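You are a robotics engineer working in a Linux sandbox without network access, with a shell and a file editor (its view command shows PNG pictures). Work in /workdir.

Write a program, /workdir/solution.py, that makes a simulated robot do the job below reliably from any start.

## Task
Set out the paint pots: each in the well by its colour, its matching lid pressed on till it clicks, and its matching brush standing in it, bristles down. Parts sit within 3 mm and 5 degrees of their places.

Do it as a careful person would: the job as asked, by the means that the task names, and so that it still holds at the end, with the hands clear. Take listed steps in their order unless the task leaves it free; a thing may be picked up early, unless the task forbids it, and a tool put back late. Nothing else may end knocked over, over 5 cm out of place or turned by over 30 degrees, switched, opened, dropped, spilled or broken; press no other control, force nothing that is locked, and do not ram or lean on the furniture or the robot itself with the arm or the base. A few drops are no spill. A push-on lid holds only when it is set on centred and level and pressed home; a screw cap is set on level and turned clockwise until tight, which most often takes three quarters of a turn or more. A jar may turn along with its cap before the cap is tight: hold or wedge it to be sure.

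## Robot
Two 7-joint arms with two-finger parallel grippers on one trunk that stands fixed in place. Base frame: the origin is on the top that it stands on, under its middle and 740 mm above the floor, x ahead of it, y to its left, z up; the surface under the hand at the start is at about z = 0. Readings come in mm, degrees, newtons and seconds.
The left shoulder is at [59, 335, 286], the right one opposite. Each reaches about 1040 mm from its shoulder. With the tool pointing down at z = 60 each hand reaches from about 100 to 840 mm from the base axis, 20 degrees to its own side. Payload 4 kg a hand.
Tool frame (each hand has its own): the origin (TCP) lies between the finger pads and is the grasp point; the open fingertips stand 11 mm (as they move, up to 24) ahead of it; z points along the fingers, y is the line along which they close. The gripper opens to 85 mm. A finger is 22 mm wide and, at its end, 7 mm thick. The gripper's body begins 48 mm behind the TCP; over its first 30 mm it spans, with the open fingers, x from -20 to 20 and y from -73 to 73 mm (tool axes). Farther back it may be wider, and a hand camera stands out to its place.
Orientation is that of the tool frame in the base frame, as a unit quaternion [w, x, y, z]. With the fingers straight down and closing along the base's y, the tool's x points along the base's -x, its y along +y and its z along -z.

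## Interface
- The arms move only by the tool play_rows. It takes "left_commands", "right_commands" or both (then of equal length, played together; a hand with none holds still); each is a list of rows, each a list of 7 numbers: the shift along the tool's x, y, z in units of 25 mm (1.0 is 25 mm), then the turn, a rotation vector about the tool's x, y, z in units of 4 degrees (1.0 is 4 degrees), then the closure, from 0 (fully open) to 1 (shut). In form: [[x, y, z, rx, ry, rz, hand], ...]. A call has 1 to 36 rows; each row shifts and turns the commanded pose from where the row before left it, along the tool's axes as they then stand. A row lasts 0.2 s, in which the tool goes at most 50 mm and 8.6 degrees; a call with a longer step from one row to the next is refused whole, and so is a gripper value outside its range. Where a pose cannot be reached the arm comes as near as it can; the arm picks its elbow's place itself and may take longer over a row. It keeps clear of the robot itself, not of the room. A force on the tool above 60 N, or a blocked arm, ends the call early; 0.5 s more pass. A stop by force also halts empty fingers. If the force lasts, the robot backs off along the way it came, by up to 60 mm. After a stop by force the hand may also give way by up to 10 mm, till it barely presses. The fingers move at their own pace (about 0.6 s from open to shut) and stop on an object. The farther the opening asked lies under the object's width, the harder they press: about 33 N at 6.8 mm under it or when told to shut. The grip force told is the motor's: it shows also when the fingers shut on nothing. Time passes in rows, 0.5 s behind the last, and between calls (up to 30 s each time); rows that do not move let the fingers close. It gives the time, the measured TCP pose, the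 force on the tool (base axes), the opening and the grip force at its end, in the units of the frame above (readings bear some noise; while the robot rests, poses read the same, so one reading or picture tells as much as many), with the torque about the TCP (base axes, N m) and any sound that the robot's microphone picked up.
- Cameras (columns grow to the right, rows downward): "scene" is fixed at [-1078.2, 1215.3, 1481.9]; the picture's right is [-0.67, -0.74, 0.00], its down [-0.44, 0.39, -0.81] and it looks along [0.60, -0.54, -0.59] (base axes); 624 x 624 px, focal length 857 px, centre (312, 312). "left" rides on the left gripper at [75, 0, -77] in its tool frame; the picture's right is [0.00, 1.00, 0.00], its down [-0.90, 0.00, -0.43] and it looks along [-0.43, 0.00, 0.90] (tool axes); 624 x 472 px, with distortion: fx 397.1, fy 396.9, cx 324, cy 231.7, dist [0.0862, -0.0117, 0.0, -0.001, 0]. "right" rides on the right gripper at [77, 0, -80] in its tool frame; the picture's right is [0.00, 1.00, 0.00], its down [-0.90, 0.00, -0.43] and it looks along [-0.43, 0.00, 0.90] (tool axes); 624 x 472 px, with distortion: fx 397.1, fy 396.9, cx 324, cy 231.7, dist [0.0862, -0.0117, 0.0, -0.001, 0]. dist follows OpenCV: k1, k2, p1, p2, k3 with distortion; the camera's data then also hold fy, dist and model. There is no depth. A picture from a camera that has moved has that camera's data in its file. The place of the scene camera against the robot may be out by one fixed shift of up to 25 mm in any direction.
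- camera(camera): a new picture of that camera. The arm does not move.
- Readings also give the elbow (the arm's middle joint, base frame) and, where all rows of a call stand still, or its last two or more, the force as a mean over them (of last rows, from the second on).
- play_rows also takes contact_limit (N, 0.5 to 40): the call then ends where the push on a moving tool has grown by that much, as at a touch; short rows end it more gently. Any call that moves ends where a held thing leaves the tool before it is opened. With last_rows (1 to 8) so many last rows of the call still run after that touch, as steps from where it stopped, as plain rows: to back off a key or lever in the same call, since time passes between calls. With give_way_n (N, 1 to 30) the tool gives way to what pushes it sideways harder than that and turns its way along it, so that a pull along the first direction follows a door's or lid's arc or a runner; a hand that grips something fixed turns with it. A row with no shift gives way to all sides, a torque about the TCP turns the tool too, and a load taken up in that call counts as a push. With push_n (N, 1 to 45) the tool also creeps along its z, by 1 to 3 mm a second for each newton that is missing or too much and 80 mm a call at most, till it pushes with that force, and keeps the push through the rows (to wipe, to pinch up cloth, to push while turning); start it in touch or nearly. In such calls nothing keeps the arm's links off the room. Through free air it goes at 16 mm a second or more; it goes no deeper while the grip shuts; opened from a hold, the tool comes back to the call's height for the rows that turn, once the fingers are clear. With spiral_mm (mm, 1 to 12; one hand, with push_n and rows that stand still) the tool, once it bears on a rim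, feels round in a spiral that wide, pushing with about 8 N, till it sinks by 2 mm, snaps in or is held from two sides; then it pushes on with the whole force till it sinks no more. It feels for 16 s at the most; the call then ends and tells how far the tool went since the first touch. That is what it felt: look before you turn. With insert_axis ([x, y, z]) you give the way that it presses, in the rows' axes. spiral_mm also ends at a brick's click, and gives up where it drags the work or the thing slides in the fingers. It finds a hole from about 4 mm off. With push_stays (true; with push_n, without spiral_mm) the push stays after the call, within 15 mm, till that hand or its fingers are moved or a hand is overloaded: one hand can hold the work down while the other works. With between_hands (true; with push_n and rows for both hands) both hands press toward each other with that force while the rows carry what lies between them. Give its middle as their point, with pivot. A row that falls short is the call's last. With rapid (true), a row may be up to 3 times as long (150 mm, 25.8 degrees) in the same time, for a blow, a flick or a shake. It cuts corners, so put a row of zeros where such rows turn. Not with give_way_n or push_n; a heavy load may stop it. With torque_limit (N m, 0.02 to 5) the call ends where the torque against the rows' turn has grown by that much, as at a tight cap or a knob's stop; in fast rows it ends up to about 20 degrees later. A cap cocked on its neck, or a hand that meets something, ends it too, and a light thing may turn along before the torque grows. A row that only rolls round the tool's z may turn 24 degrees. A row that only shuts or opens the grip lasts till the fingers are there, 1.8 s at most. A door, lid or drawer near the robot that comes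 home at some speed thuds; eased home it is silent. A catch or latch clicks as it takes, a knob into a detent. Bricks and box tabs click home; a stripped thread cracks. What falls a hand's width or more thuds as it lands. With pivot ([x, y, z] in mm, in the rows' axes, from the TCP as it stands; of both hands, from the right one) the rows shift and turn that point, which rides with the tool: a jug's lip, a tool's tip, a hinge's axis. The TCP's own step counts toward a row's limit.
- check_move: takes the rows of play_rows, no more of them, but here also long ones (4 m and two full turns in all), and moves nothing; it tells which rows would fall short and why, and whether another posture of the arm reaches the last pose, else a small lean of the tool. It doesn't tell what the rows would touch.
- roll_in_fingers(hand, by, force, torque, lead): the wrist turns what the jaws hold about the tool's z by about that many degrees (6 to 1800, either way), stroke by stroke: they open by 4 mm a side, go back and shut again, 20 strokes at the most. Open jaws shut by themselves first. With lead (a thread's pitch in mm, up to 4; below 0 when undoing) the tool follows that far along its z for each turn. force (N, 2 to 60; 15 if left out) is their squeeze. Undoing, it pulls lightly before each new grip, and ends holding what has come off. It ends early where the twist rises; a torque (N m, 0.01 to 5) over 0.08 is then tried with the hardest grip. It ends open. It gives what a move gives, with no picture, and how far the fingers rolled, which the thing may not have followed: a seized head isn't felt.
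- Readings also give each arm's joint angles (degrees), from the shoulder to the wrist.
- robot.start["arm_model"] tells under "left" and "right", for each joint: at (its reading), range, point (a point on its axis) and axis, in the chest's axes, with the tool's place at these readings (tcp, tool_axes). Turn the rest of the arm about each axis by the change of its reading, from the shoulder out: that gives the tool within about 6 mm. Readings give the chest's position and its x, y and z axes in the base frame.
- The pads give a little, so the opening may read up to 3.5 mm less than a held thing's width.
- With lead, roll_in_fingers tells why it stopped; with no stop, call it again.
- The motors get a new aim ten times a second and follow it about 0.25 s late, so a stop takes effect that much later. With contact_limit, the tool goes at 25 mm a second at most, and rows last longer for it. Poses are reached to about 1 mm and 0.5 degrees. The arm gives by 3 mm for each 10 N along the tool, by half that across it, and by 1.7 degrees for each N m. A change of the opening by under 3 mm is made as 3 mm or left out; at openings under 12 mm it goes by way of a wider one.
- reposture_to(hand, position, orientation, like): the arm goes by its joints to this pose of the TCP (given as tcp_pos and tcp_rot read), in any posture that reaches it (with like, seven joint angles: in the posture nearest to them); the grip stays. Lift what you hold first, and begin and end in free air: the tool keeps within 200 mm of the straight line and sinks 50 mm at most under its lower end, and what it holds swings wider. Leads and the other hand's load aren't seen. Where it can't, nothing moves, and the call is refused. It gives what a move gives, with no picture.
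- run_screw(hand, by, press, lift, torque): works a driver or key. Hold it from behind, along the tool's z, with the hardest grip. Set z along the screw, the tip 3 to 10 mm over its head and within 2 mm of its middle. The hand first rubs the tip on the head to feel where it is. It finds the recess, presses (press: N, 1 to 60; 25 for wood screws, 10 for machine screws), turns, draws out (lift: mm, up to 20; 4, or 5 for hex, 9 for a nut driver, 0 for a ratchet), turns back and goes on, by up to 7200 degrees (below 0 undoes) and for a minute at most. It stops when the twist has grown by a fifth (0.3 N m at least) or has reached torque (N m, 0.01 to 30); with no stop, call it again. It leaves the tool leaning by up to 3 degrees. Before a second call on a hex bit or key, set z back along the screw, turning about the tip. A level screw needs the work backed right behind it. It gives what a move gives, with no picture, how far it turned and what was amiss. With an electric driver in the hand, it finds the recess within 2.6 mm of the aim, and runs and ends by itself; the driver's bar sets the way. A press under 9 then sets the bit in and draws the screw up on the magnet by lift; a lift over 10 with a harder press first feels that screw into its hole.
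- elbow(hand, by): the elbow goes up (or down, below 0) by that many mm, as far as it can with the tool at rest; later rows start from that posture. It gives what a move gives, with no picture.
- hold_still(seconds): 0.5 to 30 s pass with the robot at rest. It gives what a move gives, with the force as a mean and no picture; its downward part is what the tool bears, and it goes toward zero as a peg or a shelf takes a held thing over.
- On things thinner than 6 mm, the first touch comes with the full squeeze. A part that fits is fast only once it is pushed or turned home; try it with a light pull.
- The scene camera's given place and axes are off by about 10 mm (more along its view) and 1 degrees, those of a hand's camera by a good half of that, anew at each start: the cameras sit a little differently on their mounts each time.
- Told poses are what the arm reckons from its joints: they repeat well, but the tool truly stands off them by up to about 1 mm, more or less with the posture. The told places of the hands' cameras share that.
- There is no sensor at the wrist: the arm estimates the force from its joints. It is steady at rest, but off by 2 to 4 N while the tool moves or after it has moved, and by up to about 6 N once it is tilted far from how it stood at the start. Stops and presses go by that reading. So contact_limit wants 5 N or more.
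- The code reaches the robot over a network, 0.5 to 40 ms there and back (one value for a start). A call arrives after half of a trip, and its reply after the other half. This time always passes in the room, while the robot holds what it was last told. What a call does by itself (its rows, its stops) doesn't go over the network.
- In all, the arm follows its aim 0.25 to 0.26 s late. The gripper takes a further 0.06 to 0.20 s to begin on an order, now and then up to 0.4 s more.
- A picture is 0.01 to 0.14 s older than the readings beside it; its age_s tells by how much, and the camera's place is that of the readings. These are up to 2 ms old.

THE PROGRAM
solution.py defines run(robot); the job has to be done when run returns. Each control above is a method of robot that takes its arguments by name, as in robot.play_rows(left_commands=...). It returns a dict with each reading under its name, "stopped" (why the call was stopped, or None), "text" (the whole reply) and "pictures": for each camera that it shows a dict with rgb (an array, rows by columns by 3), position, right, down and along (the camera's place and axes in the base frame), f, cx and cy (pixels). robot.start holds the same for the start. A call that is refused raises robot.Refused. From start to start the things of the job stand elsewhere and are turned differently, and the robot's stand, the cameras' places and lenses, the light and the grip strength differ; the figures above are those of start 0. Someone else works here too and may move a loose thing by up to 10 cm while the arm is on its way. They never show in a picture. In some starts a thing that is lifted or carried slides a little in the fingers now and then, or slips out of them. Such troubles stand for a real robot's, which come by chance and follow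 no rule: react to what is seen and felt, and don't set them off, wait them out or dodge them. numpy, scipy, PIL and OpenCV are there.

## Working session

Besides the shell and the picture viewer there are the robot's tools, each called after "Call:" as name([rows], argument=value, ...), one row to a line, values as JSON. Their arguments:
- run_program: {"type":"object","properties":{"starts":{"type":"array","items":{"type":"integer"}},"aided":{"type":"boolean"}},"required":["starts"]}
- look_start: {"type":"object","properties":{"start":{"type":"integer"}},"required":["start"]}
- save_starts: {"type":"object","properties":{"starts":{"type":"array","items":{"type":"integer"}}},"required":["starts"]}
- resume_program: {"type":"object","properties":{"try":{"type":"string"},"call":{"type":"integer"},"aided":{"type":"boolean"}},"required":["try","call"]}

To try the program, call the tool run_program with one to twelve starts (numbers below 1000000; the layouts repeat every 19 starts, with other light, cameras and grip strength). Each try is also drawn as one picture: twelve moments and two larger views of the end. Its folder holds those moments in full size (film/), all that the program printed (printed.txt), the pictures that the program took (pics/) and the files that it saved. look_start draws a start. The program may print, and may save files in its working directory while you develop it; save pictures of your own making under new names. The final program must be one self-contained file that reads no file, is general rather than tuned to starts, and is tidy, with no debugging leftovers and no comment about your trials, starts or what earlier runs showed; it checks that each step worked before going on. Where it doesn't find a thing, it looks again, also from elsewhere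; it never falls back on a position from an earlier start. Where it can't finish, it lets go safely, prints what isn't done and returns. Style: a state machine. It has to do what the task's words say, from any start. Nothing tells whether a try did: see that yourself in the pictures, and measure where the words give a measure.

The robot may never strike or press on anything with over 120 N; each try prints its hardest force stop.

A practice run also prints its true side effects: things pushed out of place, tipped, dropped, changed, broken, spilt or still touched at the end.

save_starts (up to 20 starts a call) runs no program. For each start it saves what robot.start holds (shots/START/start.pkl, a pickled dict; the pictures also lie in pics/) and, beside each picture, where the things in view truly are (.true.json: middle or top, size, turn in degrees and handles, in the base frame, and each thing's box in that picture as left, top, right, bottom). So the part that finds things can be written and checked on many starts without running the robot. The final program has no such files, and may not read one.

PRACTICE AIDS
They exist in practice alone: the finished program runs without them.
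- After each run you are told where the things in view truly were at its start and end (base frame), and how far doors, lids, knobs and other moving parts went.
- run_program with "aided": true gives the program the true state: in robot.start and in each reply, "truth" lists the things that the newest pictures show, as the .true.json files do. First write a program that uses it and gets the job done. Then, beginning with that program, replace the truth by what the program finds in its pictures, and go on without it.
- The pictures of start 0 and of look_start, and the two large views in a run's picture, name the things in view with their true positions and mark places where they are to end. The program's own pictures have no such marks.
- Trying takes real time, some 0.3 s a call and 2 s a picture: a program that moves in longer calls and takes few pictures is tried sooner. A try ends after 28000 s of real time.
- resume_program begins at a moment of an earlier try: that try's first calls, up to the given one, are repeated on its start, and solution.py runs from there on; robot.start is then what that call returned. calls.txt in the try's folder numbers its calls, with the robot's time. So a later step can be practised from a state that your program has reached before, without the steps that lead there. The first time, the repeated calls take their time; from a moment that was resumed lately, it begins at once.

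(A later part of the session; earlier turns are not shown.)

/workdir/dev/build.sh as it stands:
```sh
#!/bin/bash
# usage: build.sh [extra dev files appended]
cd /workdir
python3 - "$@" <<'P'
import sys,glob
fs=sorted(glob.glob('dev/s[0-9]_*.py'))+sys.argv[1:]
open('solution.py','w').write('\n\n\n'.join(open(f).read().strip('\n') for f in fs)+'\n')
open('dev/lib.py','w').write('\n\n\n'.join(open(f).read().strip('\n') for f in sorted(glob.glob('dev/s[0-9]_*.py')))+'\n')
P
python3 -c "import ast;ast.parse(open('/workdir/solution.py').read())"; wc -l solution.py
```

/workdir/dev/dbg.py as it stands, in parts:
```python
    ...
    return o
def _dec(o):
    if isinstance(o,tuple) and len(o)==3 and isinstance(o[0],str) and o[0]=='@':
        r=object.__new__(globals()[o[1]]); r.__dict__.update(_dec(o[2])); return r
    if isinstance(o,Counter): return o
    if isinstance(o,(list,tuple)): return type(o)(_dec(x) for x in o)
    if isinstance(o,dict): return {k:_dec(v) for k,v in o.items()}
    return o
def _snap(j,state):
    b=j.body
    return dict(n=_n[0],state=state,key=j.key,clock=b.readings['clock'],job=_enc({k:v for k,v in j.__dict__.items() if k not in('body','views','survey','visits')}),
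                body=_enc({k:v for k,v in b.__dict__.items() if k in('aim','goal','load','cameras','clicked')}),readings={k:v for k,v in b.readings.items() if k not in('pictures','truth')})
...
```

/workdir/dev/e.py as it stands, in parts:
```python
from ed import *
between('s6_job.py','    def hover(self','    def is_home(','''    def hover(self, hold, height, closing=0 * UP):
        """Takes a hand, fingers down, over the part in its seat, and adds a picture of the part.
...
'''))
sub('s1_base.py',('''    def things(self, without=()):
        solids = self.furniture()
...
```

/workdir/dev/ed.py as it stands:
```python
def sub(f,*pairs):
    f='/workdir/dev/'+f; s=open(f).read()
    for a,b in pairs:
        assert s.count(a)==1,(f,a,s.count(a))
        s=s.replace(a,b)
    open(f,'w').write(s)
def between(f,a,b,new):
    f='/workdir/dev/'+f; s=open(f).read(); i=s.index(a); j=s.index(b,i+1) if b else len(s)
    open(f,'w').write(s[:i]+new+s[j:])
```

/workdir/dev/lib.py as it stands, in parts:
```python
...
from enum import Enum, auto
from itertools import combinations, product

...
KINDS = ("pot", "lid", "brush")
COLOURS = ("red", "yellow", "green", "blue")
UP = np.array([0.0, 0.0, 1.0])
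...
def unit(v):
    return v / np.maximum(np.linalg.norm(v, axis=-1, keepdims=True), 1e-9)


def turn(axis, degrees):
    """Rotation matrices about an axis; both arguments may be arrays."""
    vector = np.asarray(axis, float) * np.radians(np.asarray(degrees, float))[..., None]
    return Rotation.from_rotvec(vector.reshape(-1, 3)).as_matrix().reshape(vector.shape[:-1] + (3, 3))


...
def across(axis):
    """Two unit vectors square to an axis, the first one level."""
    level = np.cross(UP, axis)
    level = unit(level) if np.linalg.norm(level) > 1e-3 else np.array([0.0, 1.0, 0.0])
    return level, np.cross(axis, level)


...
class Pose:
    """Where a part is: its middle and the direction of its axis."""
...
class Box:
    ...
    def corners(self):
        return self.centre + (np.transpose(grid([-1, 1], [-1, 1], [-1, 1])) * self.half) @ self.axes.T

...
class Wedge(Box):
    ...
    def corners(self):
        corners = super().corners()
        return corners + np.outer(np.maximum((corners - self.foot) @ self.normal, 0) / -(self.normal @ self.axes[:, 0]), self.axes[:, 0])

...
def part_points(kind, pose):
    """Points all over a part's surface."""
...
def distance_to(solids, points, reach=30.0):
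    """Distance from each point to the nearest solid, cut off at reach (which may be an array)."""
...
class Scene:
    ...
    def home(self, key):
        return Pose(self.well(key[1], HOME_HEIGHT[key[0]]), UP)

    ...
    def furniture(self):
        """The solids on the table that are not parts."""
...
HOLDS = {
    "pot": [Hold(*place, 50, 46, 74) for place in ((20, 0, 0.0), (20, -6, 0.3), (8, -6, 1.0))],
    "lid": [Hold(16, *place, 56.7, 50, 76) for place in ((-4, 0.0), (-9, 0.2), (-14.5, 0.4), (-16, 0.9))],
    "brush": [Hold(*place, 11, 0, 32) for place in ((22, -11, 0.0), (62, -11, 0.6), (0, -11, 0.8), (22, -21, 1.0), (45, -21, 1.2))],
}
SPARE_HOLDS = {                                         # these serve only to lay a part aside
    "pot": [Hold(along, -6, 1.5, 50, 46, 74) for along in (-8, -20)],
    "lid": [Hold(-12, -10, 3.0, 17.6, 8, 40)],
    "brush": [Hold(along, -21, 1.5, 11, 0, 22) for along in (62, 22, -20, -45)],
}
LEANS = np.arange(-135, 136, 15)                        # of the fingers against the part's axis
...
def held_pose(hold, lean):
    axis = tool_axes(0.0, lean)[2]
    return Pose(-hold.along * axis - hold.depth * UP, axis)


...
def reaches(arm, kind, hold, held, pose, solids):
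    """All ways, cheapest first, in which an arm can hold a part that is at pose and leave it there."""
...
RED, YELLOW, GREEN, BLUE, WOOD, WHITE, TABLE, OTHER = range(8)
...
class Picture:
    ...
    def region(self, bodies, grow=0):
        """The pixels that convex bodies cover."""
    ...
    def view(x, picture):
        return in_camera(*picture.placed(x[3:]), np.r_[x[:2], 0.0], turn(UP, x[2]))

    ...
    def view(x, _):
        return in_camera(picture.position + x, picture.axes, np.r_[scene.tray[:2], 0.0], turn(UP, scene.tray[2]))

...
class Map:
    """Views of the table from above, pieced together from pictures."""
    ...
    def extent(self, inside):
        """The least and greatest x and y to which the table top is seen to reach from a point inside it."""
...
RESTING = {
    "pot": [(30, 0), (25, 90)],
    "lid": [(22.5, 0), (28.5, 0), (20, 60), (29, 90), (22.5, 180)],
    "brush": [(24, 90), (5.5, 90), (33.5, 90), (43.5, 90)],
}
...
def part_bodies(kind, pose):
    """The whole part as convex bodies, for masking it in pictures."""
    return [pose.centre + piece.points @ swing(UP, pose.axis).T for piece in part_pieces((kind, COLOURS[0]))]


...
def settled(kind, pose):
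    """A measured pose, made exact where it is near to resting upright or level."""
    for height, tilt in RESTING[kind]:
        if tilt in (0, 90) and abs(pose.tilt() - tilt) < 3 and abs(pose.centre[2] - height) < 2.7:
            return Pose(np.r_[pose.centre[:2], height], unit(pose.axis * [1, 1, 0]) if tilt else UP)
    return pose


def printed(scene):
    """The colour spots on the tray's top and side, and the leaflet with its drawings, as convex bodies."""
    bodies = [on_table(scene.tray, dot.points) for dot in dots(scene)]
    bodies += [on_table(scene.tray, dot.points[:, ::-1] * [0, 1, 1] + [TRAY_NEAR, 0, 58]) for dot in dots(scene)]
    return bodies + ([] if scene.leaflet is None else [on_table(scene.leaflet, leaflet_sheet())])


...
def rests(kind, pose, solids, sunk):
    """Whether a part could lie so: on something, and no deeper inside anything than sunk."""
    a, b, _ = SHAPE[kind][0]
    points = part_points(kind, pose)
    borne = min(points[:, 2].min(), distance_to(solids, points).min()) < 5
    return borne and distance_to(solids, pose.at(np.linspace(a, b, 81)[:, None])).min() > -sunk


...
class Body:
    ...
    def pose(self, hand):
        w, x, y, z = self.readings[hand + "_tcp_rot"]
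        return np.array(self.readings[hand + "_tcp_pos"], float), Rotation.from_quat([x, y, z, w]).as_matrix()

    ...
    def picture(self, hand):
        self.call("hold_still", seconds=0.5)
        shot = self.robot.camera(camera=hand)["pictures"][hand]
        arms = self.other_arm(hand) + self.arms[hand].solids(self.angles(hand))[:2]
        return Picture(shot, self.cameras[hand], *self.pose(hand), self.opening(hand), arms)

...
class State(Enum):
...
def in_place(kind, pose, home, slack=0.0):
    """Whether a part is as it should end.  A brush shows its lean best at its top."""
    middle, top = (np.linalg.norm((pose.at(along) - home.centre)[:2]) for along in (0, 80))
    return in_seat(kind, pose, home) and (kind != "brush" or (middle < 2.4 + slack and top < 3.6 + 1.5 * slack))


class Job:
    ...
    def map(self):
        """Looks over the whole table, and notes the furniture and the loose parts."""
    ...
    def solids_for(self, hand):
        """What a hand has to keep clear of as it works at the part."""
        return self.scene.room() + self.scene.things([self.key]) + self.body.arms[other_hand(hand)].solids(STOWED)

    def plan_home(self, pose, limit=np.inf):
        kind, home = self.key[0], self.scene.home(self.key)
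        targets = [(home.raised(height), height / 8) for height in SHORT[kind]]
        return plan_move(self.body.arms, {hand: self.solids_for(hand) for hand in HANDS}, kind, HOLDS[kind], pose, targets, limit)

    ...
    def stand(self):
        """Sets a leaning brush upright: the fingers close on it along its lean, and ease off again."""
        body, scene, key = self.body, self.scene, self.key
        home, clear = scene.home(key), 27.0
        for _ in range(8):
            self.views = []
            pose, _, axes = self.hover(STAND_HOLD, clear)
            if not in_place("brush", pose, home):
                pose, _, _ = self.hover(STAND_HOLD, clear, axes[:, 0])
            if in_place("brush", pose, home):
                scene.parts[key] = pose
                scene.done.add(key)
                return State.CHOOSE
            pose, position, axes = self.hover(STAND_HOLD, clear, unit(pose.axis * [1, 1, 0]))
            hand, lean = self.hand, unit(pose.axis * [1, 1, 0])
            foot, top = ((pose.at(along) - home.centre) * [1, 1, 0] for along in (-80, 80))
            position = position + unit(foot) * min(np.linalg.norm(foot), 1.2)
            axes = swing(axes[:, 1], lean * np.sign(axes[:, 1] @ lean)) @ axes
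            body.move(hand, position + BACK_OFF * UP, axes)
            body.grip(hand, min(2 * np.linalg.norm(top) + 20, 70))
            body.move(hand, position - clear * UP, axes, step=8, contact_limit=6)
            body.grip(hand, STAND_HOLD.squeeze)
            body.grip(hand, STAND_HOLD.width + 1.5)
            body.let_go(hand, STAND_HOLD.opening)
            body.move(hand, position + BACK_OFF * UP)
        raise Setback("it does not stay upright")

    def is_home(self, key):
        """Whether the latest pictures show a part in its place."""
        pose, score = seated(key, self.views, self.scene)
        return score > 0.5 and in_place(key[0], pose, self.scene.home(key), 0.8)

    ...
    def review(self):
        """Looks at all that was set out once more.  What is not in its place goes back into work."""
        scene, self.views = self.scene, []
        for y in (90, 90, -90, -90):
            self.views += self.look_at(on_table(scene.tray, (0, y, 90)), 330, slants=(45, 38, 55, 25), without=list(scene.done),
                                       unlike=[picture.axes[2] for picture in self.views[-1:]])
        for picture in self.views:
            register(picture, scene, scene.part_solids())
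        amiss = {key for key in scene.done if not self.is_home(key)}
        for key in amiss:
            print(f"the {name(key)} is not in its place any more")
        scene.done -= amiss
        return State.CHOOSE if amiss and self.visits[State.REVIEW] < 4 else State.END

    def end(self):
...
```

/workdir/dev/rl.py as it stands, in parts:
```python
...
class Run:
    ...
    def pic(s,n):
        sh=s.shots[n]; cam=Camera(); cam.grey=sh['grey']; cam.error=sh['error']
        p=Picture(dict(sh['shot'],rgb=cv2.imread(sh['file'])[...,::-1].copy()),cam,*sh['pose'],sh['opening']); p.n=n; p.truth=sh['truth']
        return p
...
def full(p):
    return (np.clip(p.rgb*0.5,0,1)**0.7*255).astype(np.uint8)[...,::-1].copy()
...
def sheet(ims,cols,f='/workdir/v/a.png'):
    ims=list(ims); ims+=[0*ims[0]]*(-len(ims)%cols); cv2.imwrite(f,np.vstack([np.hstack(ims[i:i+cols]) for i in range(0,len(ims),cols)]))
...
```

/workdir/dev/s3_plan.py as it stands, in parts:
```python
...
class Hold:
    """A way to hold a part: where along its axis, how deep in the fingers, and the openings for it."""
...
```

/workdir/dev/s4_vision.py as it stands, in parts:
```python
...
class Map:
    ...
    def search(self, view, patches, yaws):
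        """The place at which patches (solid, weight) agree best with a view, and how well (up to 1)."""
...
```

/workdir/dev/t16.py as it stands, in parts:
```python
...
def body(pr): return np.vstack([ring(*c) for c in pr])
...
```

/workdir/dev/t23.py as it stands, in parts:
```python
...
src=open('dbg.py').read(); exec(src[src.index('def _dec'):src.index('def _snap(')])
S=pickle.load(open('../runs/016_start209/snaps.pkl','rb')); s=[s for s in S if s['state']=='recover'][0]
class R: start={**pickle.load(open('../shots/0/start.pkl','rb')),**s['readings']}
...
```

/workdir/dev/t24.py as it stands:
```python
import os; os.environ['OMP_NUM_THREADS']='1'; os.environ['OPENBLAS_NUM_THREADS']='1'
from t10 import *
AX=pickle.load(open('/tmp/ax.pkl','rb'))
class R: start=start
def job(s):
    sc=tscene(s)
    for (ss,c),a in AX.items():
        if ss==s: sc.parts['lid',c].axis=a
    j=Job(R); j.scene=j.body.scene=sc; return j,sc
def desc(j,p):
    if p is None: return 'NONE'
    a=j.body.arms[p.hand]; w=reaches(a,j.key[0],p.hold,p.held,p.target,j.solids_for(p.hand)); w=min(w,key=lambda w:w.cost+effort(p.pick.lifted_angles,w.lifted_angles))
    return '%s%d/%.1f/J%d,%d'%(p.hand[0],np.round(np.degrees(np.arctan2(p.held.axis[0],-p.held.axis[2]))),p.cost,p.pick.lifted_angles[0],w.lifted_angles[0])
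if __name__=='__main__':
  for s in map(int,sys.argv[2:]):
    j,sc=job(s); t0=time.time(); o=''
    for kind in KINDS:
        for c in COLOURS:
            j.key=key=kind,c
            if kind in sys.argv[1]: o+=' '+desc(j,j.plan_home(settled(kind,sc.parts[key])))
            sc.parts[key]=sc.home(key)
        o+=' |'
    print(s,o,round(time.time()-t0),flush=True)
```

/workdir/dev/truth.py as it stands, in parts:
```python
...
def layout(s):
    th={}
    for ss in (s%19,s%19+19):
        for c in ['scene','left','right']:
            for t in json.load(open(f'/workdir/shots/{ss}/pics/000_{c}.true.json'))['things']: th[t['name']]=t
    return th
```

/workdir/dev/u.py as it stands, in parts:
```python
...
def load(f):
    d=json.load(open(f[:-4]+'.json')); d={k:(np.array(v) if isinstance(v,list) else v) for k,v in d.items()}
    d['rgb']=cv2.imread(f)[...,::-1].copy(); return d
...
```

```bash
cd /workdir; sed -n 300,400p runs/019_start236/log.txt | grep -v "repo" | cut -c1-220 | head -60; sed -n 52,70p runs/019_start239/log.txt | cut -c1-260;  sed -n 156,169p runs/019_start239/log.txt | cut -c1-260
```

```text
   register 304 [-0.8  0.6  0.3]
   seated ('lid', 'green') pics [304] at [310.6 -19.4  51.6] ax [-0.1 -0.1 57.3] moved [0.8 0.2 1.1] 0.2 score 0.86 ERR [0.6 0.6 1.6] tilt 0
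CHOOSE  cpu 42
FIND ('lid', 'blue') cpu 42
  #308 t533 play r  [426.1 -84.3 192.9] F [ 0.7 -0.3 -1.5] w 85.1 0.0 
   locate ('lid', 'blue') pics [310] at [456.9 -93.1  18.8] ax [ 29.4 -40.5  27.9] moved [0.2 0.3 0.1] 0.4 score 0.80 ERR [-0.1 -0.1 -1.2] tilt 60
  SETBACK no grasp takes it to its place
RECOVER ('lid', 'blue') cpu 90
MAP ('lid', 'blue') cpu 90
  #331 t592 play l  [149.  151.8 381. ] F [1.4 1.2 0.3] w 85.1 0.0 
[-116.  792. -744.  620.] [407.4  24.3  -3.9] [ 258.2 -340.3  -27. ] [534.9 -72.9   0.2] {'blid': ([457.0, -93.0, 19.0], 60), 'rbrush': ([224.0, -406.0, 24.0], 89), 'ybrush': ([292.0, -272.0, 24.0], 89), 'gbrush': ([247.
CHOOSE  cpu 104
FIND ('lid', 'blue') cpu 104
   locate ('lid', 'blue') pics [358] at [456.5 -92.8  19.5] ax [ 29.4 -40.7  27.6] moved [-0.2  0.3  0.4] 0.6 score 0.92 ERR [-0.5  0.2 -0.5] tilt 60
   plan left 16 -16 lean 75.0 cost 10.9 to [310.  -99.7  50.5]
PICK ('lid', 'blue') cpu 105
  #361 t648 play l  [487.2 -76.4 131.1] F [ 0.3  3.4 -0.1] w 76.4 0.1 
   pick ('lid', 'blue') pics [358, 363] at [457.3 -92.5  21.1] ax [ 29.3 -40.3  28.3] moved [0.7 0.2 1.6] 0.8 score 0.91 ERR [0.3 0.5 1.1] tilt 60
  #364 t650 play l  [487.6 -75.2  77.3] F [-0.4  1.5  1. ] w 76.4 0.1 
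  #365 t653 play l {'contact_limit': 7} [470.7 -96.5  42.1] F [-0.4  0.1  0. ] w 76.4 0.1 
  #366 t654 play l  [471.1 -96.3  42.4] F [-0.7  0.8  2.6] w 54.0 15.2 
  #367 t656 play l  [470.5 -96.4 134.7] F [ 0.4  0.5 -1.5] w 53.6 15.2 
CARRY ('lid', 'blue') cpu 105
   register 372 [-0.9  0.6  1.7]
   inspect ('lid', 'blue') pics [372] at [311.3 -98.4 118. ] ax [ 0.5 -0.4 57.3] moved [1.2 0.7 2. ] 0.6 score 0.86 ERR [-0.7  0.6  2. ] tilt 1
INSERT ('lid', 'blue') cpu 106
  #373 t672 play l {'contact_limit': 8} [ 293.6 -105.4   83.8] F [ 1.3 -1.1 -1.1] w 56.6 21.1 
   register 375 [-0.4  0.9  1.2]
   inspect ('lid', 'blue') pics [375] at [309.5 -99.1  65.3] ax [ 0.2  0.1 57.3] moved [-0.3  0.2 -0.4] 0.2 score 0.81 ERR [-0.5 -0.1  2.3] tilt 0
  #376 t674 play l  [ 294.2 -106.2   81.3] F [ 0.8 -0.2 -1.3] w 56.6 22.5 
  #377 t676 play l {'contact_limit': 6} [ 294.  -105.8   71.4] F [ 0.3  0.7 -0.4] w 56.6 21.4 stopped in row 4 (left hand): the force on the tool changed by as much as was asked; the commanded pose now lies on the row's 
RELEASE ('lid', 'blue') cpu 106
  #378 t677 play l  [ 294.  -105.8   71.3] F [ 0.5  0.6 -1.4] w 76.4 0.0 
  #379 t678 play l  [ 252.6 -121.1   83. ] F [ 2.3  0.4 -3.2] w 76.4 0.1 
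  #380 t679 play l  [ 252.4 -120.6  127.7] F [ 1.   0.  -2.4] w 76.4 0.0 
PRESS ('lid', 'blue') cpu 106
  #386 t696 play r  [310.2 -99.5 144.9] F [ 0.1  0.4 -0.5] w 85.1 0.1 
   register 388 [ 1.   0.2 -0.1]
   seated ('lid', 'blue') pics [388] at [310.6 -98.6  52.3] ax [ 0.  -0.1 57.3] moved [0.6 1.1 1.8] 0.1 score 0.86 ERR [0.6 1.4 1.3] tilt 0
  #389 t698 play r  [ 309.9 -100.1  144.8] F [0.2 1.2 0.6] w 37.6 0.0 
  #390 t699 play r  [308.9 -99.9 100.5] F [-0.2  1.1 -1. ] w 37.6 0.0 
  #391 t701 play r {'contact_limit': 6} [309.2 -99.8  96. ] F [ 1.6 -0.3 -1.5] w 37.6 0.2 stopped in row 4 (right hand): the force on the tool changed by as much as was asked; the commanded pose now lies on the row's lin
  #392 t703 play r {'push_n': 22} [309.6 -99.9  94.6] F [-2.5 -4.7 23.6] w 39.5 5.7  heard: snap
  #393 t704 play r  [309.7 -99.9  94.9] F [ 0.5  0.3 -0.9] w 41.4 0.0 
  #394 t706 play r  [ 309.1 -100.1  130.4] F [ 0.8  0.5 -0.4] w 41.4 0.2 
CHECK ('lid', 'blue') cpu 107
   register 396 [ 0.9  0.3 -0.2]
   seated ('lid', 'blue') pics [396] at [310.4 -98.5  51. ] ax [ 0.  -0.1 57.3] moved [0.4 1.2 0.5] 0.1 score 0.88 ERR [0.4 1.5 1. ] tilt 0
CHOOSE  cpu 107
FIND ('brush', 'red') cpu 107
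  #398 t711 play r  [ 240.3 -378.   197.9] F [0.7 0.3 0.5] w 85.1 0.1 
   locate ('brush', 'red') pics [400] at [ 224.8 -406.6   23.9] ax [-50.9  26.3   0.8] moved [ 0.3 -0.4  0.1] 0.6 score 0.92 ERR [-0.2 -0.6 -0.1] tilt 90
   locate ('brush', 'red') pics [400] at [ 183.3 -385.5   23.7] ax [ 51.1 -25.9   0.3] moved [-2.6 -0.  -0.3] 3.1 score 0.58 ERR [-41.7  20.5  -0.3] tilt 90
   locate ('brush', 'red') pics [400] at [ 205.6 -392.7   32.4] ax [-51.3  25.5   0.4] moved [-21.1   6.2  -1.1] 8.4 score 0.54 ERR [-19.4  13.3   8.4] tilt 90
   CHANGE in 400
MAP ('brush', 'red') cpu 107
  #421 t739 play l  [148.7 151.8 380.9] F [0.7 1.7 1. ] w 85.1 0.1 
  #98 t195 play l {'contact_limit': 7} [389.1  86.6  49.5] F [-0.5 -0.4  0.1] w 74.4 0.1 
  #99 t196 play l  [389.1  86.7  49.5] F [ 0.2 -0.2  0.4] w 49.6 18.3 
  #100 t197 play l  [389.5  86.5 143.1] F [-0.3  0.8 -1.1] w 49.6 18.4 
CARRY ('pot', 'red') cpu 27
  #101 t199 repo l  [310.2 -59.1 142.5] F [ 1.3  1.2 -1.3] w 49.6 18.5 
   register 103 [-0.5  0.3 -0. ]
   inspect ('pot', 'red') pics [103] at [310.2 -57.8 123.9] ax [ 0.2 -0.1 57.3] moved [-0.   1.3  0.9] 0.1 score 0.86 ERR [0.2 1.2 0.9] tilt 0
INSERT ('pot', 'red') cpu 27
  #104 t203 play l {'contact_limit': 8} [310.5 -60.4  82.9] F [-1.  -1.1 -1.5] w 49.6 18.6 
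   register 106 [-0.5  0.1  0.2]
   inspect ('pot', 'red') pics [106] at [309.4 -59.1  65.3] ax [-0.  -0.  57.3] moved [-1.1  0.   1. ] 0.2 score 0.81 ERR [-0.6  0.9  2.3] tilt 0
  #107 t205 play l  [311.4 -59.9  78.6] F [ 0.3 -0.8  0. ] w 49.6 18.6 
  #108 t207 play l {'contact_limit': 6} [310.6 -60.5  74.5] F [-0.6 -0.8  1.3] w 49.6 18.0 stopped in row 3 (left hand): the force on the tool changed by as much as was asked; the commanded pose now lies on the row's line, as far along as the tool got
  #109 t210 play l {'push_n': 9, 'spiral_mm': 4} [310.  -59.7  57.6] F [-0.3 -0.5  0.2] w 49.6 17.9 stopped in row 3 (left hand): it sank and bears again, or is held from two sides; the commanded pose is now the measured one stopped in row 3 (left hand): it sa
  #110 t210 play l {'contact_limit': 6} [310.1 -59.9  57.6] F [-0.8  0.8  4.4] w 49.6 18.6 
RELEASE ('pot', 'red') cpu 28
  #111 t212 play l  [310.1 -59.7  57.6] F [-0.4 -0.3 -0.1] w 74.8 0.0 
  #112 t213 play l  [309.7 -59.8 101.2] F [ 1.1 -1.3  0.4] w 74.8 0.0 
  #113 t214 play l  [309.5 -59.7 105.6] F [ 0.2 -2.8 -0.3] w 74.8 0.0 
CARRY ('pot', 'blue') cpu 33
  #184 t339 repo l  [ 309.1 -298.5  143.4] F [-0.4 -0.6 -0.8] w 50.0 22.7 
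   register 186 [-0.6  0.8 -1. ]
   inspect ('pot', 'blue') pics [186] at [ 309.1 -297.6  123.3] ax [ 0.  -0.3 57.3] moved [-0.1  1.  -0.3] 0.5 score 0.85 ERR [ 0.1  1.4 -0.7] tilt 0
INSERT ('pot', 'blue') cpu 33
  #187 t343 play l {'contact_limit': 8} [ 309.2 -299.9   83.6] F [-1.  -1.5  0.3] w 50.0 22.2 
   register 189 [-0.9  1.  -1.1]
   inspect ('pot', 'blue') pics [189] at [ 309.1 -298.3   63.7] ax [-0.1 -0.4 57.3] moved [-0.   0.7  0.1] 0.1 score 0.90 ERR [ 0.1  1.7 -0.3] tilt 0
  #190 t345 play l  [ 309.2 -300.6   81.8] F [-0.7 -1.  -1. ] w 50.0 22.4 
  #191 t346 play l {'contact_limit': 6} [ 310.3 -300.    74.3] F [-0.1  0.3 -0.6] w 50.0 21.8 stopped in row 4 (left hand): the force on the tool changed by as much as was asked; the commanded pose now lies on the row's line, as far along as the tool got
  #192 t350 play l {'push_n': 9, 'spiral_mm': 4} [ 309.9 -300.    57.7] F [ 1.1 -2.7  1.1] w 49.6 21.6 stopped in row 3 (left hand): it sank and bears again, or is held from two sides; the commanded pose is now the measured one stopped in row 3 (left hand): it
  #193 t351 play l {'contact_limit': 6} [ 310.  -300.    57.8] F [ 1.1 -2.8  0.7] w 49.6 21.5 
RELEASE ('pot', 'blue') cpu 33
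  #194 t352 play l  [ 310.  -300.    57.7] F [ 1.2 -3.3  0.4] w 74.0 0.1 
```

```bash
cd /workdir; grep -n "CHANGE" -A3 runs/019_start236/log.txt | cut -c1-200 | head; grep -n "^\[" runs/019_start236/log.txt | cut -c1-400; cd dev; cat rl.py
```

```text
385:   CHANGE in 400
386-MAP ('brush', 'red') cpu 107
387-  #401 t715 repo r  [ 132.  -167.8  381.1] F [ 0.9  0.1 -0.9] w 85.1 0.0 
388-  #404 t718 repo r  [ 178.6 -283.5  364.3] F [ 0.7  0.  -0.3] w 85.1 0.1 
--
409:   CHANGE in 448
410-MAP ('brush', 'red') cpu 118
411-  #449 t787 repo r  [ 120.7 -173.4  381. ] F [ 0.7  0.8 -1.3] w 85.1 0.2 
412-  #452 t792 repo r  [ 228.1 -369.   381.9] F [ 1.1  1.2 -1.1] w 85.1 0.0 
21:[309.6  20.3   0.2] [array([  5.2,  -2.3, -15.2,   0. ,  -0. ,   0. ]), array([ 4.2, -1.5, 11. ,  0.1, -0.1, -0.1])]
39:[ -56.  792. -576.  620.] [407.5  24.5  -3.9] [ 258.2 -340.4  -26.9] [535.4 -72.4   0.2] {'rpot': ([399.0, 242.0, 30.0], 0), 'ypot': ([358.0, 415.0, 29.0], 0), 'gpot': ([196.0, 380.0, 29.0], 0), 'bpot': ([173.0, 201.0, 30.0], 0), 'rlid': ([409.0, 64.0, 29.0], 0), 'ylid': ([450.0, -243.0, 23.0], 0), 'glid': ([416.0, 144.0, 28.0], 0), 'blid': ([457.0, -93.0, 19.0], 60), 'rbrush': ([224.0, -406.0,
329:[-116.  792. -744.  620.] [407.4  24.3  -3.9] [ 258.2 -340.3  -27. ] [534.9 -72.9   0.2] {'blid': ([457.0, -93.0, 19.0], 60), 'rbrush': ([224.0, -406.0, 24.0], 89), 'ybrush': ([292.0, -272.0, 24.0], 89), 'gbrush': ([247.0, -361.0, 24.0], 89), 'bbrush': ([269.0, -318.0, 24.0], 89)}
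404:[-160.  792. -732.  620.] [407.2  24.4  -3.9] [ 258.  -340.3  -27. ] [534.8 -72.8   0.2] {'rbrush': ([224.0, -406.0, 24.0], 89), 'ybrush': ([292.0, -272.0, 24.0], 89), 'gbrush': ([247.0, -361.0, 24.0], 89), 'bbrush': ([269.0, -318.0, 24.0], 90)}
427:[-100.  792. -576.  620.] [407.3  24.2  -3.9] [ 258.  -340.1  -27. ] [534.9 -72.9   0.2] {'rbrush': ([224.0, -406.0, 24.0], 89), 'ybrush': ([293.0, -272.0, 24.0], 89), 'gbrush': ([247.0, -361.0, 24.0], 89), 'bbrush': ([269.0, -318.0, 24.0], 90)}
import pickle,glob,os,sys,cv2,numpy as np
sys.path.insert(0,'/workdir/dev')
from lib import *
np.set_printoptions(precision=1,suppress=True,linewidth=200)
NAME={'pot':'paint pot','lid':'funnel lid','brush':'chubby brush'}
class Run:
    def __init__(s,pat):
        s.dir=sorted(glob.glob('/workdir/runs/'+pat+'*'))[-1]
        s.d=pickle.load(open(s.dir+'/dbg.pkl','rb'))
        fs=[f for f in sorted(glob.glob(s.dir+'/pics/*.png'),key=lambda f:int(os.path.basename(f).split('_')[0])) if not os.path.basename(f).startswith('000_')]
        s.shots={}
        for sh,f in zip(s.d['shots'],fs): sh['file']=f; s.shots[sh['n']]=sh
        s.scene=Scene(**{k:v for k,v in s.d['scene'].items() if k!='parts'})
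        s.scene.parts={k:Pose(**v) for k,v in s.d['scene']['parts'].items()}
    def pic(s,n):
        sh=s.shots[n]; cam=Camera(); cam.grey=sh['grey']; cam.error=sh['error']
        p=Picture(dict(sh['shot'],rgb=cv2.imread(sh['file'])[...,::-1].copy()),cam,*sh['pose'],sh['opening']); p.n=n; p.truth=sh['truth']
        return p
    def true(s,n,key): return s.shots[n]['truth'].get(key[1]+' '+NAME[key[0]])
def full(p):
    return (np.clip(p.rgb*0.5,0,1)**0.7*255).astype(np.uint8)[...,::-1].copy()
def draw(im,p,key,pose,solids=(),reach=3,M=None):
    M=np.array([[1,0,0],[0,1,0.]]) if M is None else M
    o,R=in_camera(p.position,p.axes,pose.centre,swing(UP,pose.axis))
    pts,edge,nrm,found=p.edges(part_pieces(key),o,R,reach,solids)
    for u,e,f in zip(p.project(o+pts@R.T),edge,found):
        cv2.circle(im,tuple(np.round((M@np.r_[u,1])*4).astype(int)),3,(255,255,255) if f else (255,0,255),-1,cv2.LINE_AA,2)
        if f: cv2.circle(im,tuple(np.round((M@np.r_[e,1])*4).astype(int)),3,(255,255,0),-1,cv2.LINE_AA,2)
    return im
def overlay(p,key,pose,solids=(),size=300,span=None,reach=3):
    c=p.pixels(pose.centre); d=np.linalg.norm(pose.centre-p.position)
    r=(span or (90 if key[0]=='brush' else 48))*397/d; k=size/(2*r)
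    M=np.array([[k,0,size/2-k*c[0]],[0,k,size/2-k*c[1]]])
    im=cv2.warpAffine(full(p),M,(size,size),flags=cv2.INTER_CUBIC)
    if reach: draw(im,p,key,pose,solids,reach,M)
    cv2.putText(im,str(getattr(p,'n','')),(4,14),0,0.45,(255,255,255),1)
    return im
def sheet(ims,cols,f='/workdir/v/a.png'):
    ims=list(ims); ims+=[0*ims[0]]*(-len(ims)%cols); cv2.imwrite(f,np.vstack([np.hstack(ims[i:i+cols]) for i in range(0,len(ims),cols)]))
if __name__=='__main__':   # rl.py run scale cols n...
    r=Run(sys.argv[1]); sc=float(sys.argv[2]); ims=[]
    for n in sys.argv[4:]:
        im=cv2.resize(cv2.imread(r.shots[int(n)]['file']),None,fx=sc,fy=sc,interpolation=cv2.INTER_AREA); cv2.putText(im,n,(4,14),0,0.5,(255,255,255),1); ims.append(im)
    sheet(ims,int(sys.argv[3]))
```

```bash
cd /workdir/dev; cat > t25.py <<'E'
from rl import *
src=open('dbg.py').read(); exec(src[src.index('def _dec'):src.index('def _snap(')])
r=Run(sys.argv[1]); S=pickle.load(open(r.dir+'/snaps.pkl','rb')); ims=[]
for n in map(int,sys.argv[2:]):
    s=[s for s in S if s['n']<n][-1]; scene=_dec(s['job'])['scene']; picture=r.pic(n)
    known = printed(scene) + [body for key, pose in scene.parts.items() for body in part_bodies(key[0], pose)]
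    known += [solid.corners() for solid in scene.furniture()]
    scale = picture.position[2] / picture.focal[0]
    strange = (picture.labels <= WOOD) & picture.clear & ~picture.region(known, int(5 / scale) + 1)
    im=cv2.imread(r.shots[n]['file']); im2=full(picture); im2[strange]=(255,0,255); ims+=[im,im2]; print(np.bincount(picture.labels[strange]),scene.table)
sheet(ims,2)
E
python3 t25.py 019_start236 400
```

```text
[    0     0     0     0 22251] [[-116.  792.]
 [-744.  620.]]
```

View /workdir/v/a.png

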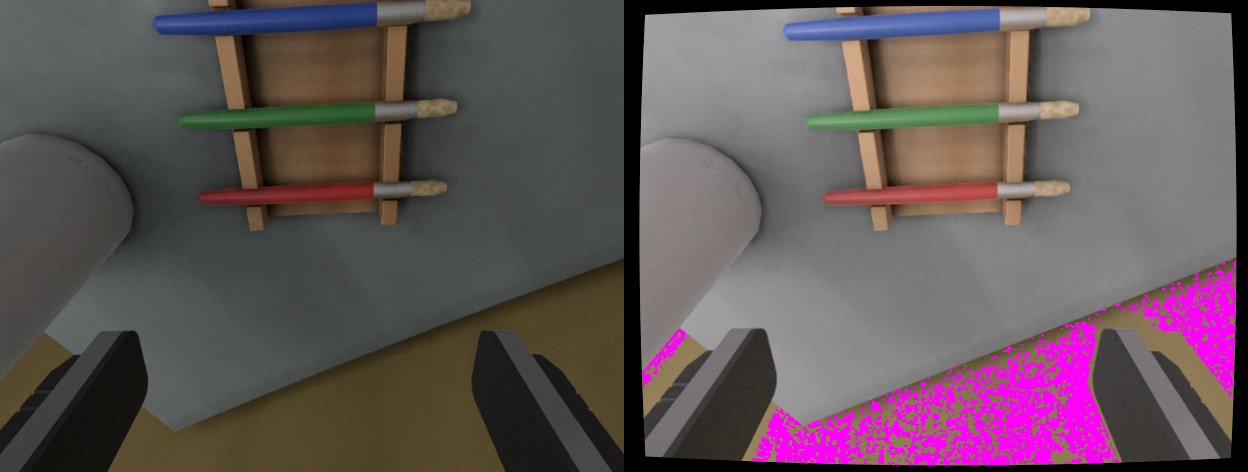

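```bash
cd /workdir/dev; for d in ../runs/01[4-9]*; do echo -n "$(basename $d | cut -c10-) "; grep -o "^\[ *-[0-9]*\. *[0-9]*\. *-[0-9]*\. *[0-9]*\.\]" $d/log.txt | tr '\n' ' '; echo; done; cat > t26.py <<'E'
from rl import *
r=Run('019_start236'); ims=[]
for a,b in ((310,360),(400,446)):
    ns=[n for n in r.shots if a<n<b][:14]; P=[r.pic(n) for n in ns]; m=Map(P); v=m.view(TABLE,0.0); print(ns,m.extent(r.scene.tray).ravel())
    ims.append(cv2.resize(np.uint8((v+1)*127)[::-1,::-1],None,fx=1.3,fy=1.3))
sheet(ims,2)
E
python3 t26.py
```

```text
102 [ -52.  792. -580.  620.] [ -56.  792. -580.  620.] 
102 
209 [-144.  744. -628.  568.] [-104.  744. -628.  604.] [-104.  744. -628.  604.] 
210 [-164.  692. -676.  520.] [-152.  692. -676.  520.] 
213 [ -68.  792. -776.  420.] [-172.  792. -776.  420.] 
214 [ -52.  792. -680.  516.] [ -52.  792. -676.  516.] 
219 [-108.  744. -528.  668.] [-104.  744. -528.  668.] 
222 [-152.  692. -728.  468.] [-152.  692. -728.  468.] [-156.  692. -728.  468.] [-152.  692. -728.  468.] 
214 
214 
230 [ -56.  792. -576.  620.] 
231 [ -56.  792. -576.  620.] 
234 [ -52.  792. -776.  420.] 
236 [ -56.  792. -576.  620.] [-116.  792. -744.  620.] [-160.  792. -732.  620.] [-100.  792. -576.  620.] 
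237 [ -56.  792. -576.  620.] 
239 [ -56.  792. -776.  420.] [ -56.  792. -776.  420.] [ -56.  792. -776.  420.] [ -56.  792. -776.  420.] 
[313, 316, 319, 322, 325, 328, 333, 336, 339, 342, 345, 348, 352, 355] [-116.  792. -744.  620.]
[403, 406, 409, 412, 415, 418, 423, 426, 429, 432, 435, 438, 442, 445] [-160.  792. -732.  620.]
```

View /workdir/v/a.png

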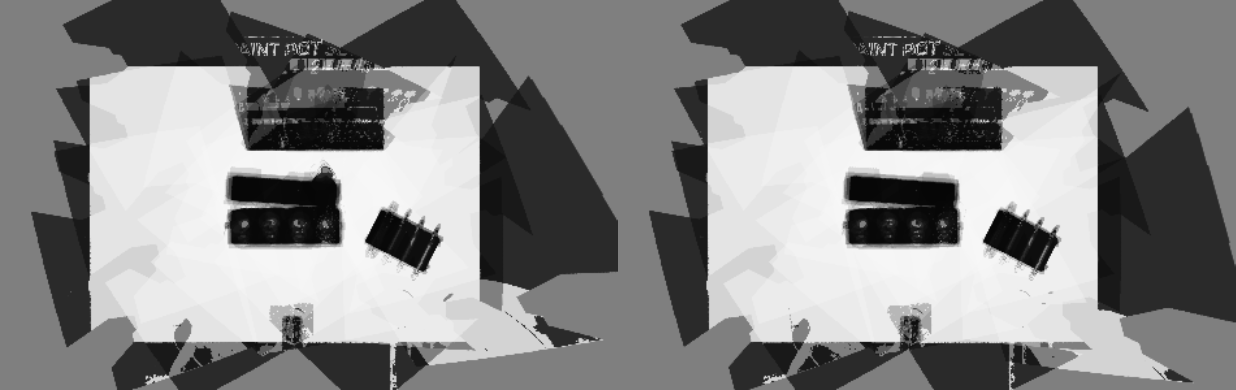

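```bash
cd /workdir/dev; python3 - <<'E'
from ed import *
between('s4_vision.py','    def extent(self, inside):','    def search(self, view','''    def extent(self, inside):
        """The least and greatest x and y of the rectangle round a point that takes in the most table top."""
        top, bounds = self.view(TABLE, 0.0) - 0.05, np.add.outer(inside[:2], [-300.0, 300.0])
        for k in (0, 1, 0):
            values, others = (self.x, self.y) if k == 0 else (self.y, self.x)
            strip = np.compress((others > bounds[1 - k, 0]) & (others < bounds[1 - k, 1]), top, axis=1 - k)
            total, before = np.cumsum(strip.sum(axis=1 - k)), values < inside[k]
            bounds[k] = values[before][total[before].argmin()], values[~before][total[~before].argmax()]
        return bounds

''')
E
./build.sh dev/dbg.py; cat > t26.py <<'E'
from rl import *
for d in sorted(glob.glob('/workdir/runs/01[4-9]*')):
    if '017' in d or '018' in d or '015' in d: continue
    r=Run(os.path.basename(d)); S=pickle.load(open(d+'/snaps.pkl','rb')); o=[]
    for a,b in zip(S,S[1:]):
        if a['state']=='map' and b['n']-a['n']>30:
            P=[r.pic(n) for n in r.shots if a['n']<n<=b['n']]; t=r.scene.tray
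            o.append(np.round(Map(P).extent(t).ravel()-[t[0]-365,t[0]+480,t[1]-600,t[1]+600]))
    print(d[-3:],*o)
E
python3 t26.py
```

```text
1982 solution.py
102 [-1.  2.  0.  0.] [-1.  2.  0.  0.]
209 [ 1. -0. -1. -1.] [ 1. -0. -1. -1.] [ 1. -0. -1. -1.]
210 [-2.  1.  0.  0.] [-2.  1.  0.  0.]
213 [ -5. -98.  -0.  -4.] [-1. -2.  4. -4.]
214 [ -2. -31.   0.  -4.] [-2.  1.  0. -4.]
219 [  -4. -109.   -2.   -2.] [-4.  3. -2. -2.]
222 [ -2. -27.  -2.  -2.] [-2.  1. -2. -2.] [-2.  1. -2. -2.] [-2.  1. -2. -2.]
230 [-1. -2.  0. -4.]
231 [-4. -1. -0. -0.]
234 [  -1. -110.    0.   -4.]
236 [-1.  2. -0. -0.] [-1.  2. -0. -0.] [-5.  2. -0. -0.] [-1.  2. -0. -0.]
237 [-4. -1.  1.  1.]
239 [ -5. -70.  -1.  -1.] [-5.  2. -1. -1.] [-1.  2. -1. -1.] [-1.  2. -1. -1.]
```

```bash
cd /workdir/dev; cat > t26.py <<'E'
from rl import *
V=[]
for d in sorted(glob.glob('/workdir/runs/01[4-9]*')):
    if '017' in d or '018' in d or '015' in d: continue
    r=Run(os.path.basename(d)); S=pickle.load(open(d+'/snaps.pkl','rb')); o=[]
    for a,b in zip(S,S[1:]):
        if a['state']=='map' and b['n']-a['n']>30:
            P=[r.pic(n) for n in r.shots if a['n']<n<=b['n']]; m=Map(P); V.append((d[-3:],r.scene.tray,m.view(TABLE,0.).astype('f2'),m.view(WHITE,0.).astype('f2')))
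pickle.dump(V,open('/tmp/V.pkl','wb'))
E
python3 t26.py; cat > t27.py <<'E'
from rl import *
V=pickle.load(open('/tmp/V.pkl','rb')); m=Map([])
for name,f in dict(a=lambda T,W:np.maximum(T,-.5),b=lambda T,W:np.maximum(T,-.35),c=lambda T,W:T+np.maximum(W,0),d=lambda T,W:np.maximum(T+np.maximum(W,0),-.5),e=lambda T,W:np.maximum(T,W)).items():
    E=[]
    for n,t,T,W in V:
        m.view=lambda *a:f(T.astype(float),W.astype(float))+0.03; E.append(m.extent(t).ravel()-[t[0]-365,t[0]+480,t[1]-600,t[1]+600])
    print(name,np.min(E,0),np.max(E,0))
E
python3 t27.py
```

```text
a [-4.9 -2.7 -3.7 -4.1] [-0.6  3.6  0.8  0.8]
b [-4.9 -1.5 -3.7 -4.1] [-0.6  3.6  0.8  0.8]
c [-4.9 -1.9 -2.3 -4.1] [0.6 3.6 0.8 0.8]
d [-4.9 -0.4 -3.7 -4.1] [-0.6  3.6  0.8  0.8]
e [-4.9 -0.4 -3.7 -4.1] [  0.6 162.2   0.8   0.8]
```

```bash
cd /workdir/dev; python3 - <<'E'
from ed import *
sub('s4_vision.py',
('''        top, bounds = self.view(TABLE, 0.0) - 0.05, np.add.outer(inside[:2], [-300.0, 300.0])
''','''        top = np.maximum(self.view(TABLE, 0.0) + np.maximum(self.view(WHITE, 0.0), 0), -0.5) - 0.02
        bounds = np.add.outer(inside[:2], [-300.0, 300.0])
'''),
('''    """A measured pose, made exact where it is near to resting upright or level."""
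    for height, tilt in RESTING[kind]:
        if tilt in (0, 90) and abs(pose.tilt() - tilt) < 3 and abs(pose.centre[2] - height) < 2.7:
            return Pose(np.r_[pose.centre[:2], height], unit(pose.axis * [1, 1, 0]) if tilt else UP)
''','''    """A measured pose, made exact where it is near to one of the ways in which the part rests."""
    for height, tilt in RESTING[kind]:
        if abs(pose.tilt() - tilt) < 3 and abs(pose.centre[2] - height) < 2.7:
            return Pose(np.r_[pose.centre[:2], height], turn(across(pose.axis)[0], tilt) @ UP)
'''))
sub('s6_job.py',
('''            if not in_place("brush", pose, home):
                pose, _, _''','''            if not in_place("brush", pose, home, -0.7):
                pose, _, _'''),
("self.scene.home(key), 0.8)","self.scene.home(key), 1.2)"),
('''        amiss = {key for key in scene.done if not self.is_home(key)}
        for key in amiss:
            print(f"the {name(key)} is not in its place any more")
        scene.done -= amiss
        return State.CHOOSE if amiss and self.visits[State.REVIEW] < 4 else State.END
''','''        amiss = set()
        for colour in COLOURS:          # a part that is in its place hides those under it, and vouches for them
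            stack = [(kind, colour) for kind in KINDS[::-1] if (kind, colour) in scene.done]
            amiss.update(takewhile(lambda key: not self.is_home(key), stack))
        for key in amiss:
            print(f"the {name(key)} needs another look")
        scene.done -= amiss
        return State.CHOOSE if amiss and self.visits[State.REVIEW] < 4 else State.END
'''))
sub('s1_base.py',("import combinations, product","import combinations, product, takewhile"))
E
./build.sh dev/dbg.py; python3 - <<'E'
from lib import *
for t,y in ((61,30),(89,-120),(1,77),(179,10)):
    p=Pose(np.array([0,0,{61:20,89:29,1:22,179:22}[t]]),turn(UP,y)@turn([0,1,0],t)@UP); print(p.axis,settled('lid',p))
E
cat > t28.py <<'E'
from t24 import *
part=int(sys.argv[1]); cases=[k for k in AX if layout(k[0])[k[1]+' funnel lid']['tilt']<70][part::2]
for s,c in cases:
    o=''; t0=time.time()
    for yaw in range(0,360,30):
        j,sc=job(s)
        for cc in COLOURS: sc.parts['pot',cc]=sc.home(('pot',cc))
        j.key=key='lid',c; p=sc.parts[key]; p.axis=turn(UP,yaw)@turn([0,1,0],60)@UP; p.centre[2]=20
        if distance_to(sc.furniture(),part_points('lid',p)).min()<0: o+=' -'; continue
        pl=j.plan_home(p)
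        if pl: o+=' %.0f'%pl.cost
        else:
            h=[hold for hold in HOLDS['lid']+SPARE_HOLDS['lid'] if any(reaches(a,'lid',hold,held_pose(hold,l),p,j.solids_for(h)) for l in LEANS for h,a in j.body.arms.items())]
            o+=' A' if h else ' NONE'
    print(s,c,np.round(p.centre[:2]),o,round(time.time()-t0),flush=True)
E
(python3 t28.py 0 > /tmp/a1 2>&1 &  python3 t28.py 1 > /tmp/a2 2>&1; wait); cat /tmp/a1 /tmp/a2
```

```text
1986 solution.py
[0.75744289 0.43730985 0.48480962] Pose(centre=array([ 0,  0, 20]), axis=array([0.75     , 0.4330127, 0.5      ]))
[-0.49992385 -0.8658935   0.01745241] Pose(centre=array([ 0,  0, 29]), axis=array([-5.00000000e-01, -8.66025404e-01,  2.22044605e-16]))
[0.00392594 0.0170051  0.9998477 ] Pose(centre=array([ 0. ,  0. , 22.5]), axis=array([0., 0., 1.]))
[ 0.01718727  0.00303058 -0.9998477 ] Pose(centre=array([ 0. ,  0. , 22.5]), axis=array([ 1.20604166e-16,  2.12657685e-17, -1.00000000e+00]))
8 blue [457. -93.]  - - - - - - - - - - NONE - 2
5 green [493.  62.]  5 3 3 - - - - - - - 7 4 10
2 yellow [ 476. -213.]  6 - - - - - - 6 3 3 2 6 10
7 yellow [413. -94.]  7 - - - - - - 5 4 3 2 5 11
4 green [446.  62.]  6 4 2 3 3 3 6 - - - - - 12
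9 blue [479. -72.]  5 4 6 - - - - - - - 8 5 9
10 yellow [412. -69.]  5 5 7 NONE - - - - - 6 4 3 13
1 red [392. -54.]  6 5 NONE NONE - - - - - NONE NONE 5 12
2 green [477. 104.]  5 5 4 NONE - - - - - - NONE 6 12
7 blue [476.   3.]  5 5 NONE - - - - - - - NONE 6 10
9 green [479. 138.]  5 4 3 6 - - - - - 6 5 4 13
```

```bash
cd /workdir/dev; cat > t29.py <<'E'
from t24 import *
C=[(8,'blue',300),(8,'blue',306),(10,'yellow',90),(1,'red',60),(1,'red',90),(1,'red',270),(1,'red',300),(2,'green',90),(2,'green',300),(7,'blue',60),(7,'blue',300)]
H=[Hold(16,d,0,56.7,50,64) for d in (-12,-16,-19)]+[Hold(a,d,0,17.6,8,27) for a in (-6,-12,-18) for d in (-10,-15,-19)]
for s,c,yaw in C[int(sys.argv[1])::2]:
    j,sc=job(s)
    for cc in COLOURS: sc.parts['pot',cc]=sc.home(('pot',cc))
    j.key=key='lid',c; p=sc.parts[key]; p.axis=turn(UP,yaw)@turn([0,1,0],60)@UP; p.centre[2]=20
    print(s,c,yaw,'gap %.0f'%distance_to(sc.furniture(),part_points('lid',p)).min(),[(hold.along,hold.depth,n) for hold in H for n in [sum(len(reaches(a,'lid',hold,held_pose(hold,l),p,j.solids_for(h))) for l in LEANS for h,a in j.body.arms.items())] if n],flush=True)
E
(python3 t29.py 0 > /tmp/a1 2>&1 &  python3 t29.py 1 > /tmp/a2 2>&1; wait); cat /tmp/a1 /tmp/a2
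```

```text
8 blue 300 gap 2 [(16, -16, 2), (16, -19, 8)]
10 yellow 90 gap 0 [(16, -19, 14), (-6, -10, 4), (-6, -15, 34), (-6, -19, 63), (-12, -15, 8), (-12, -19, 40), (-18, -15, 4), (-18, -19, 16)]
1 red 90 gap 0 [(-6, -10, 4), (-6, -15, 24), (-6, -19, 32), (-12, -15, 8), (-12, -19, 24), (-18, -15, 4), (-18, -19, 16)]
1 red 300 gap 9 [(16, -19, 1), (-6, -19, 6)]
2 green 300 gap 3 [(-6, -19, 4)]
7 blue 300 gap 1 [(16, -19, 2)]
8 blue 306 gap 3 [(16, -16, 9), (16, -19, 23)]
1 red 60 gap 7 []
1 red 270 gap 1 [(-6, -10, 4), (-6, -15, 24), (-6, -19, 28), (-12, -15, 8), (-12, -19, 24), (-18, -15, 4), (-18, -19, 12)]
2 green 90 gap 2 [(16, -16, 2), (16, -19, 4), (-6, -19, 6)]
7 blue 60 gap 5 [(16, -16, 1), (16, -19, 6)]
```

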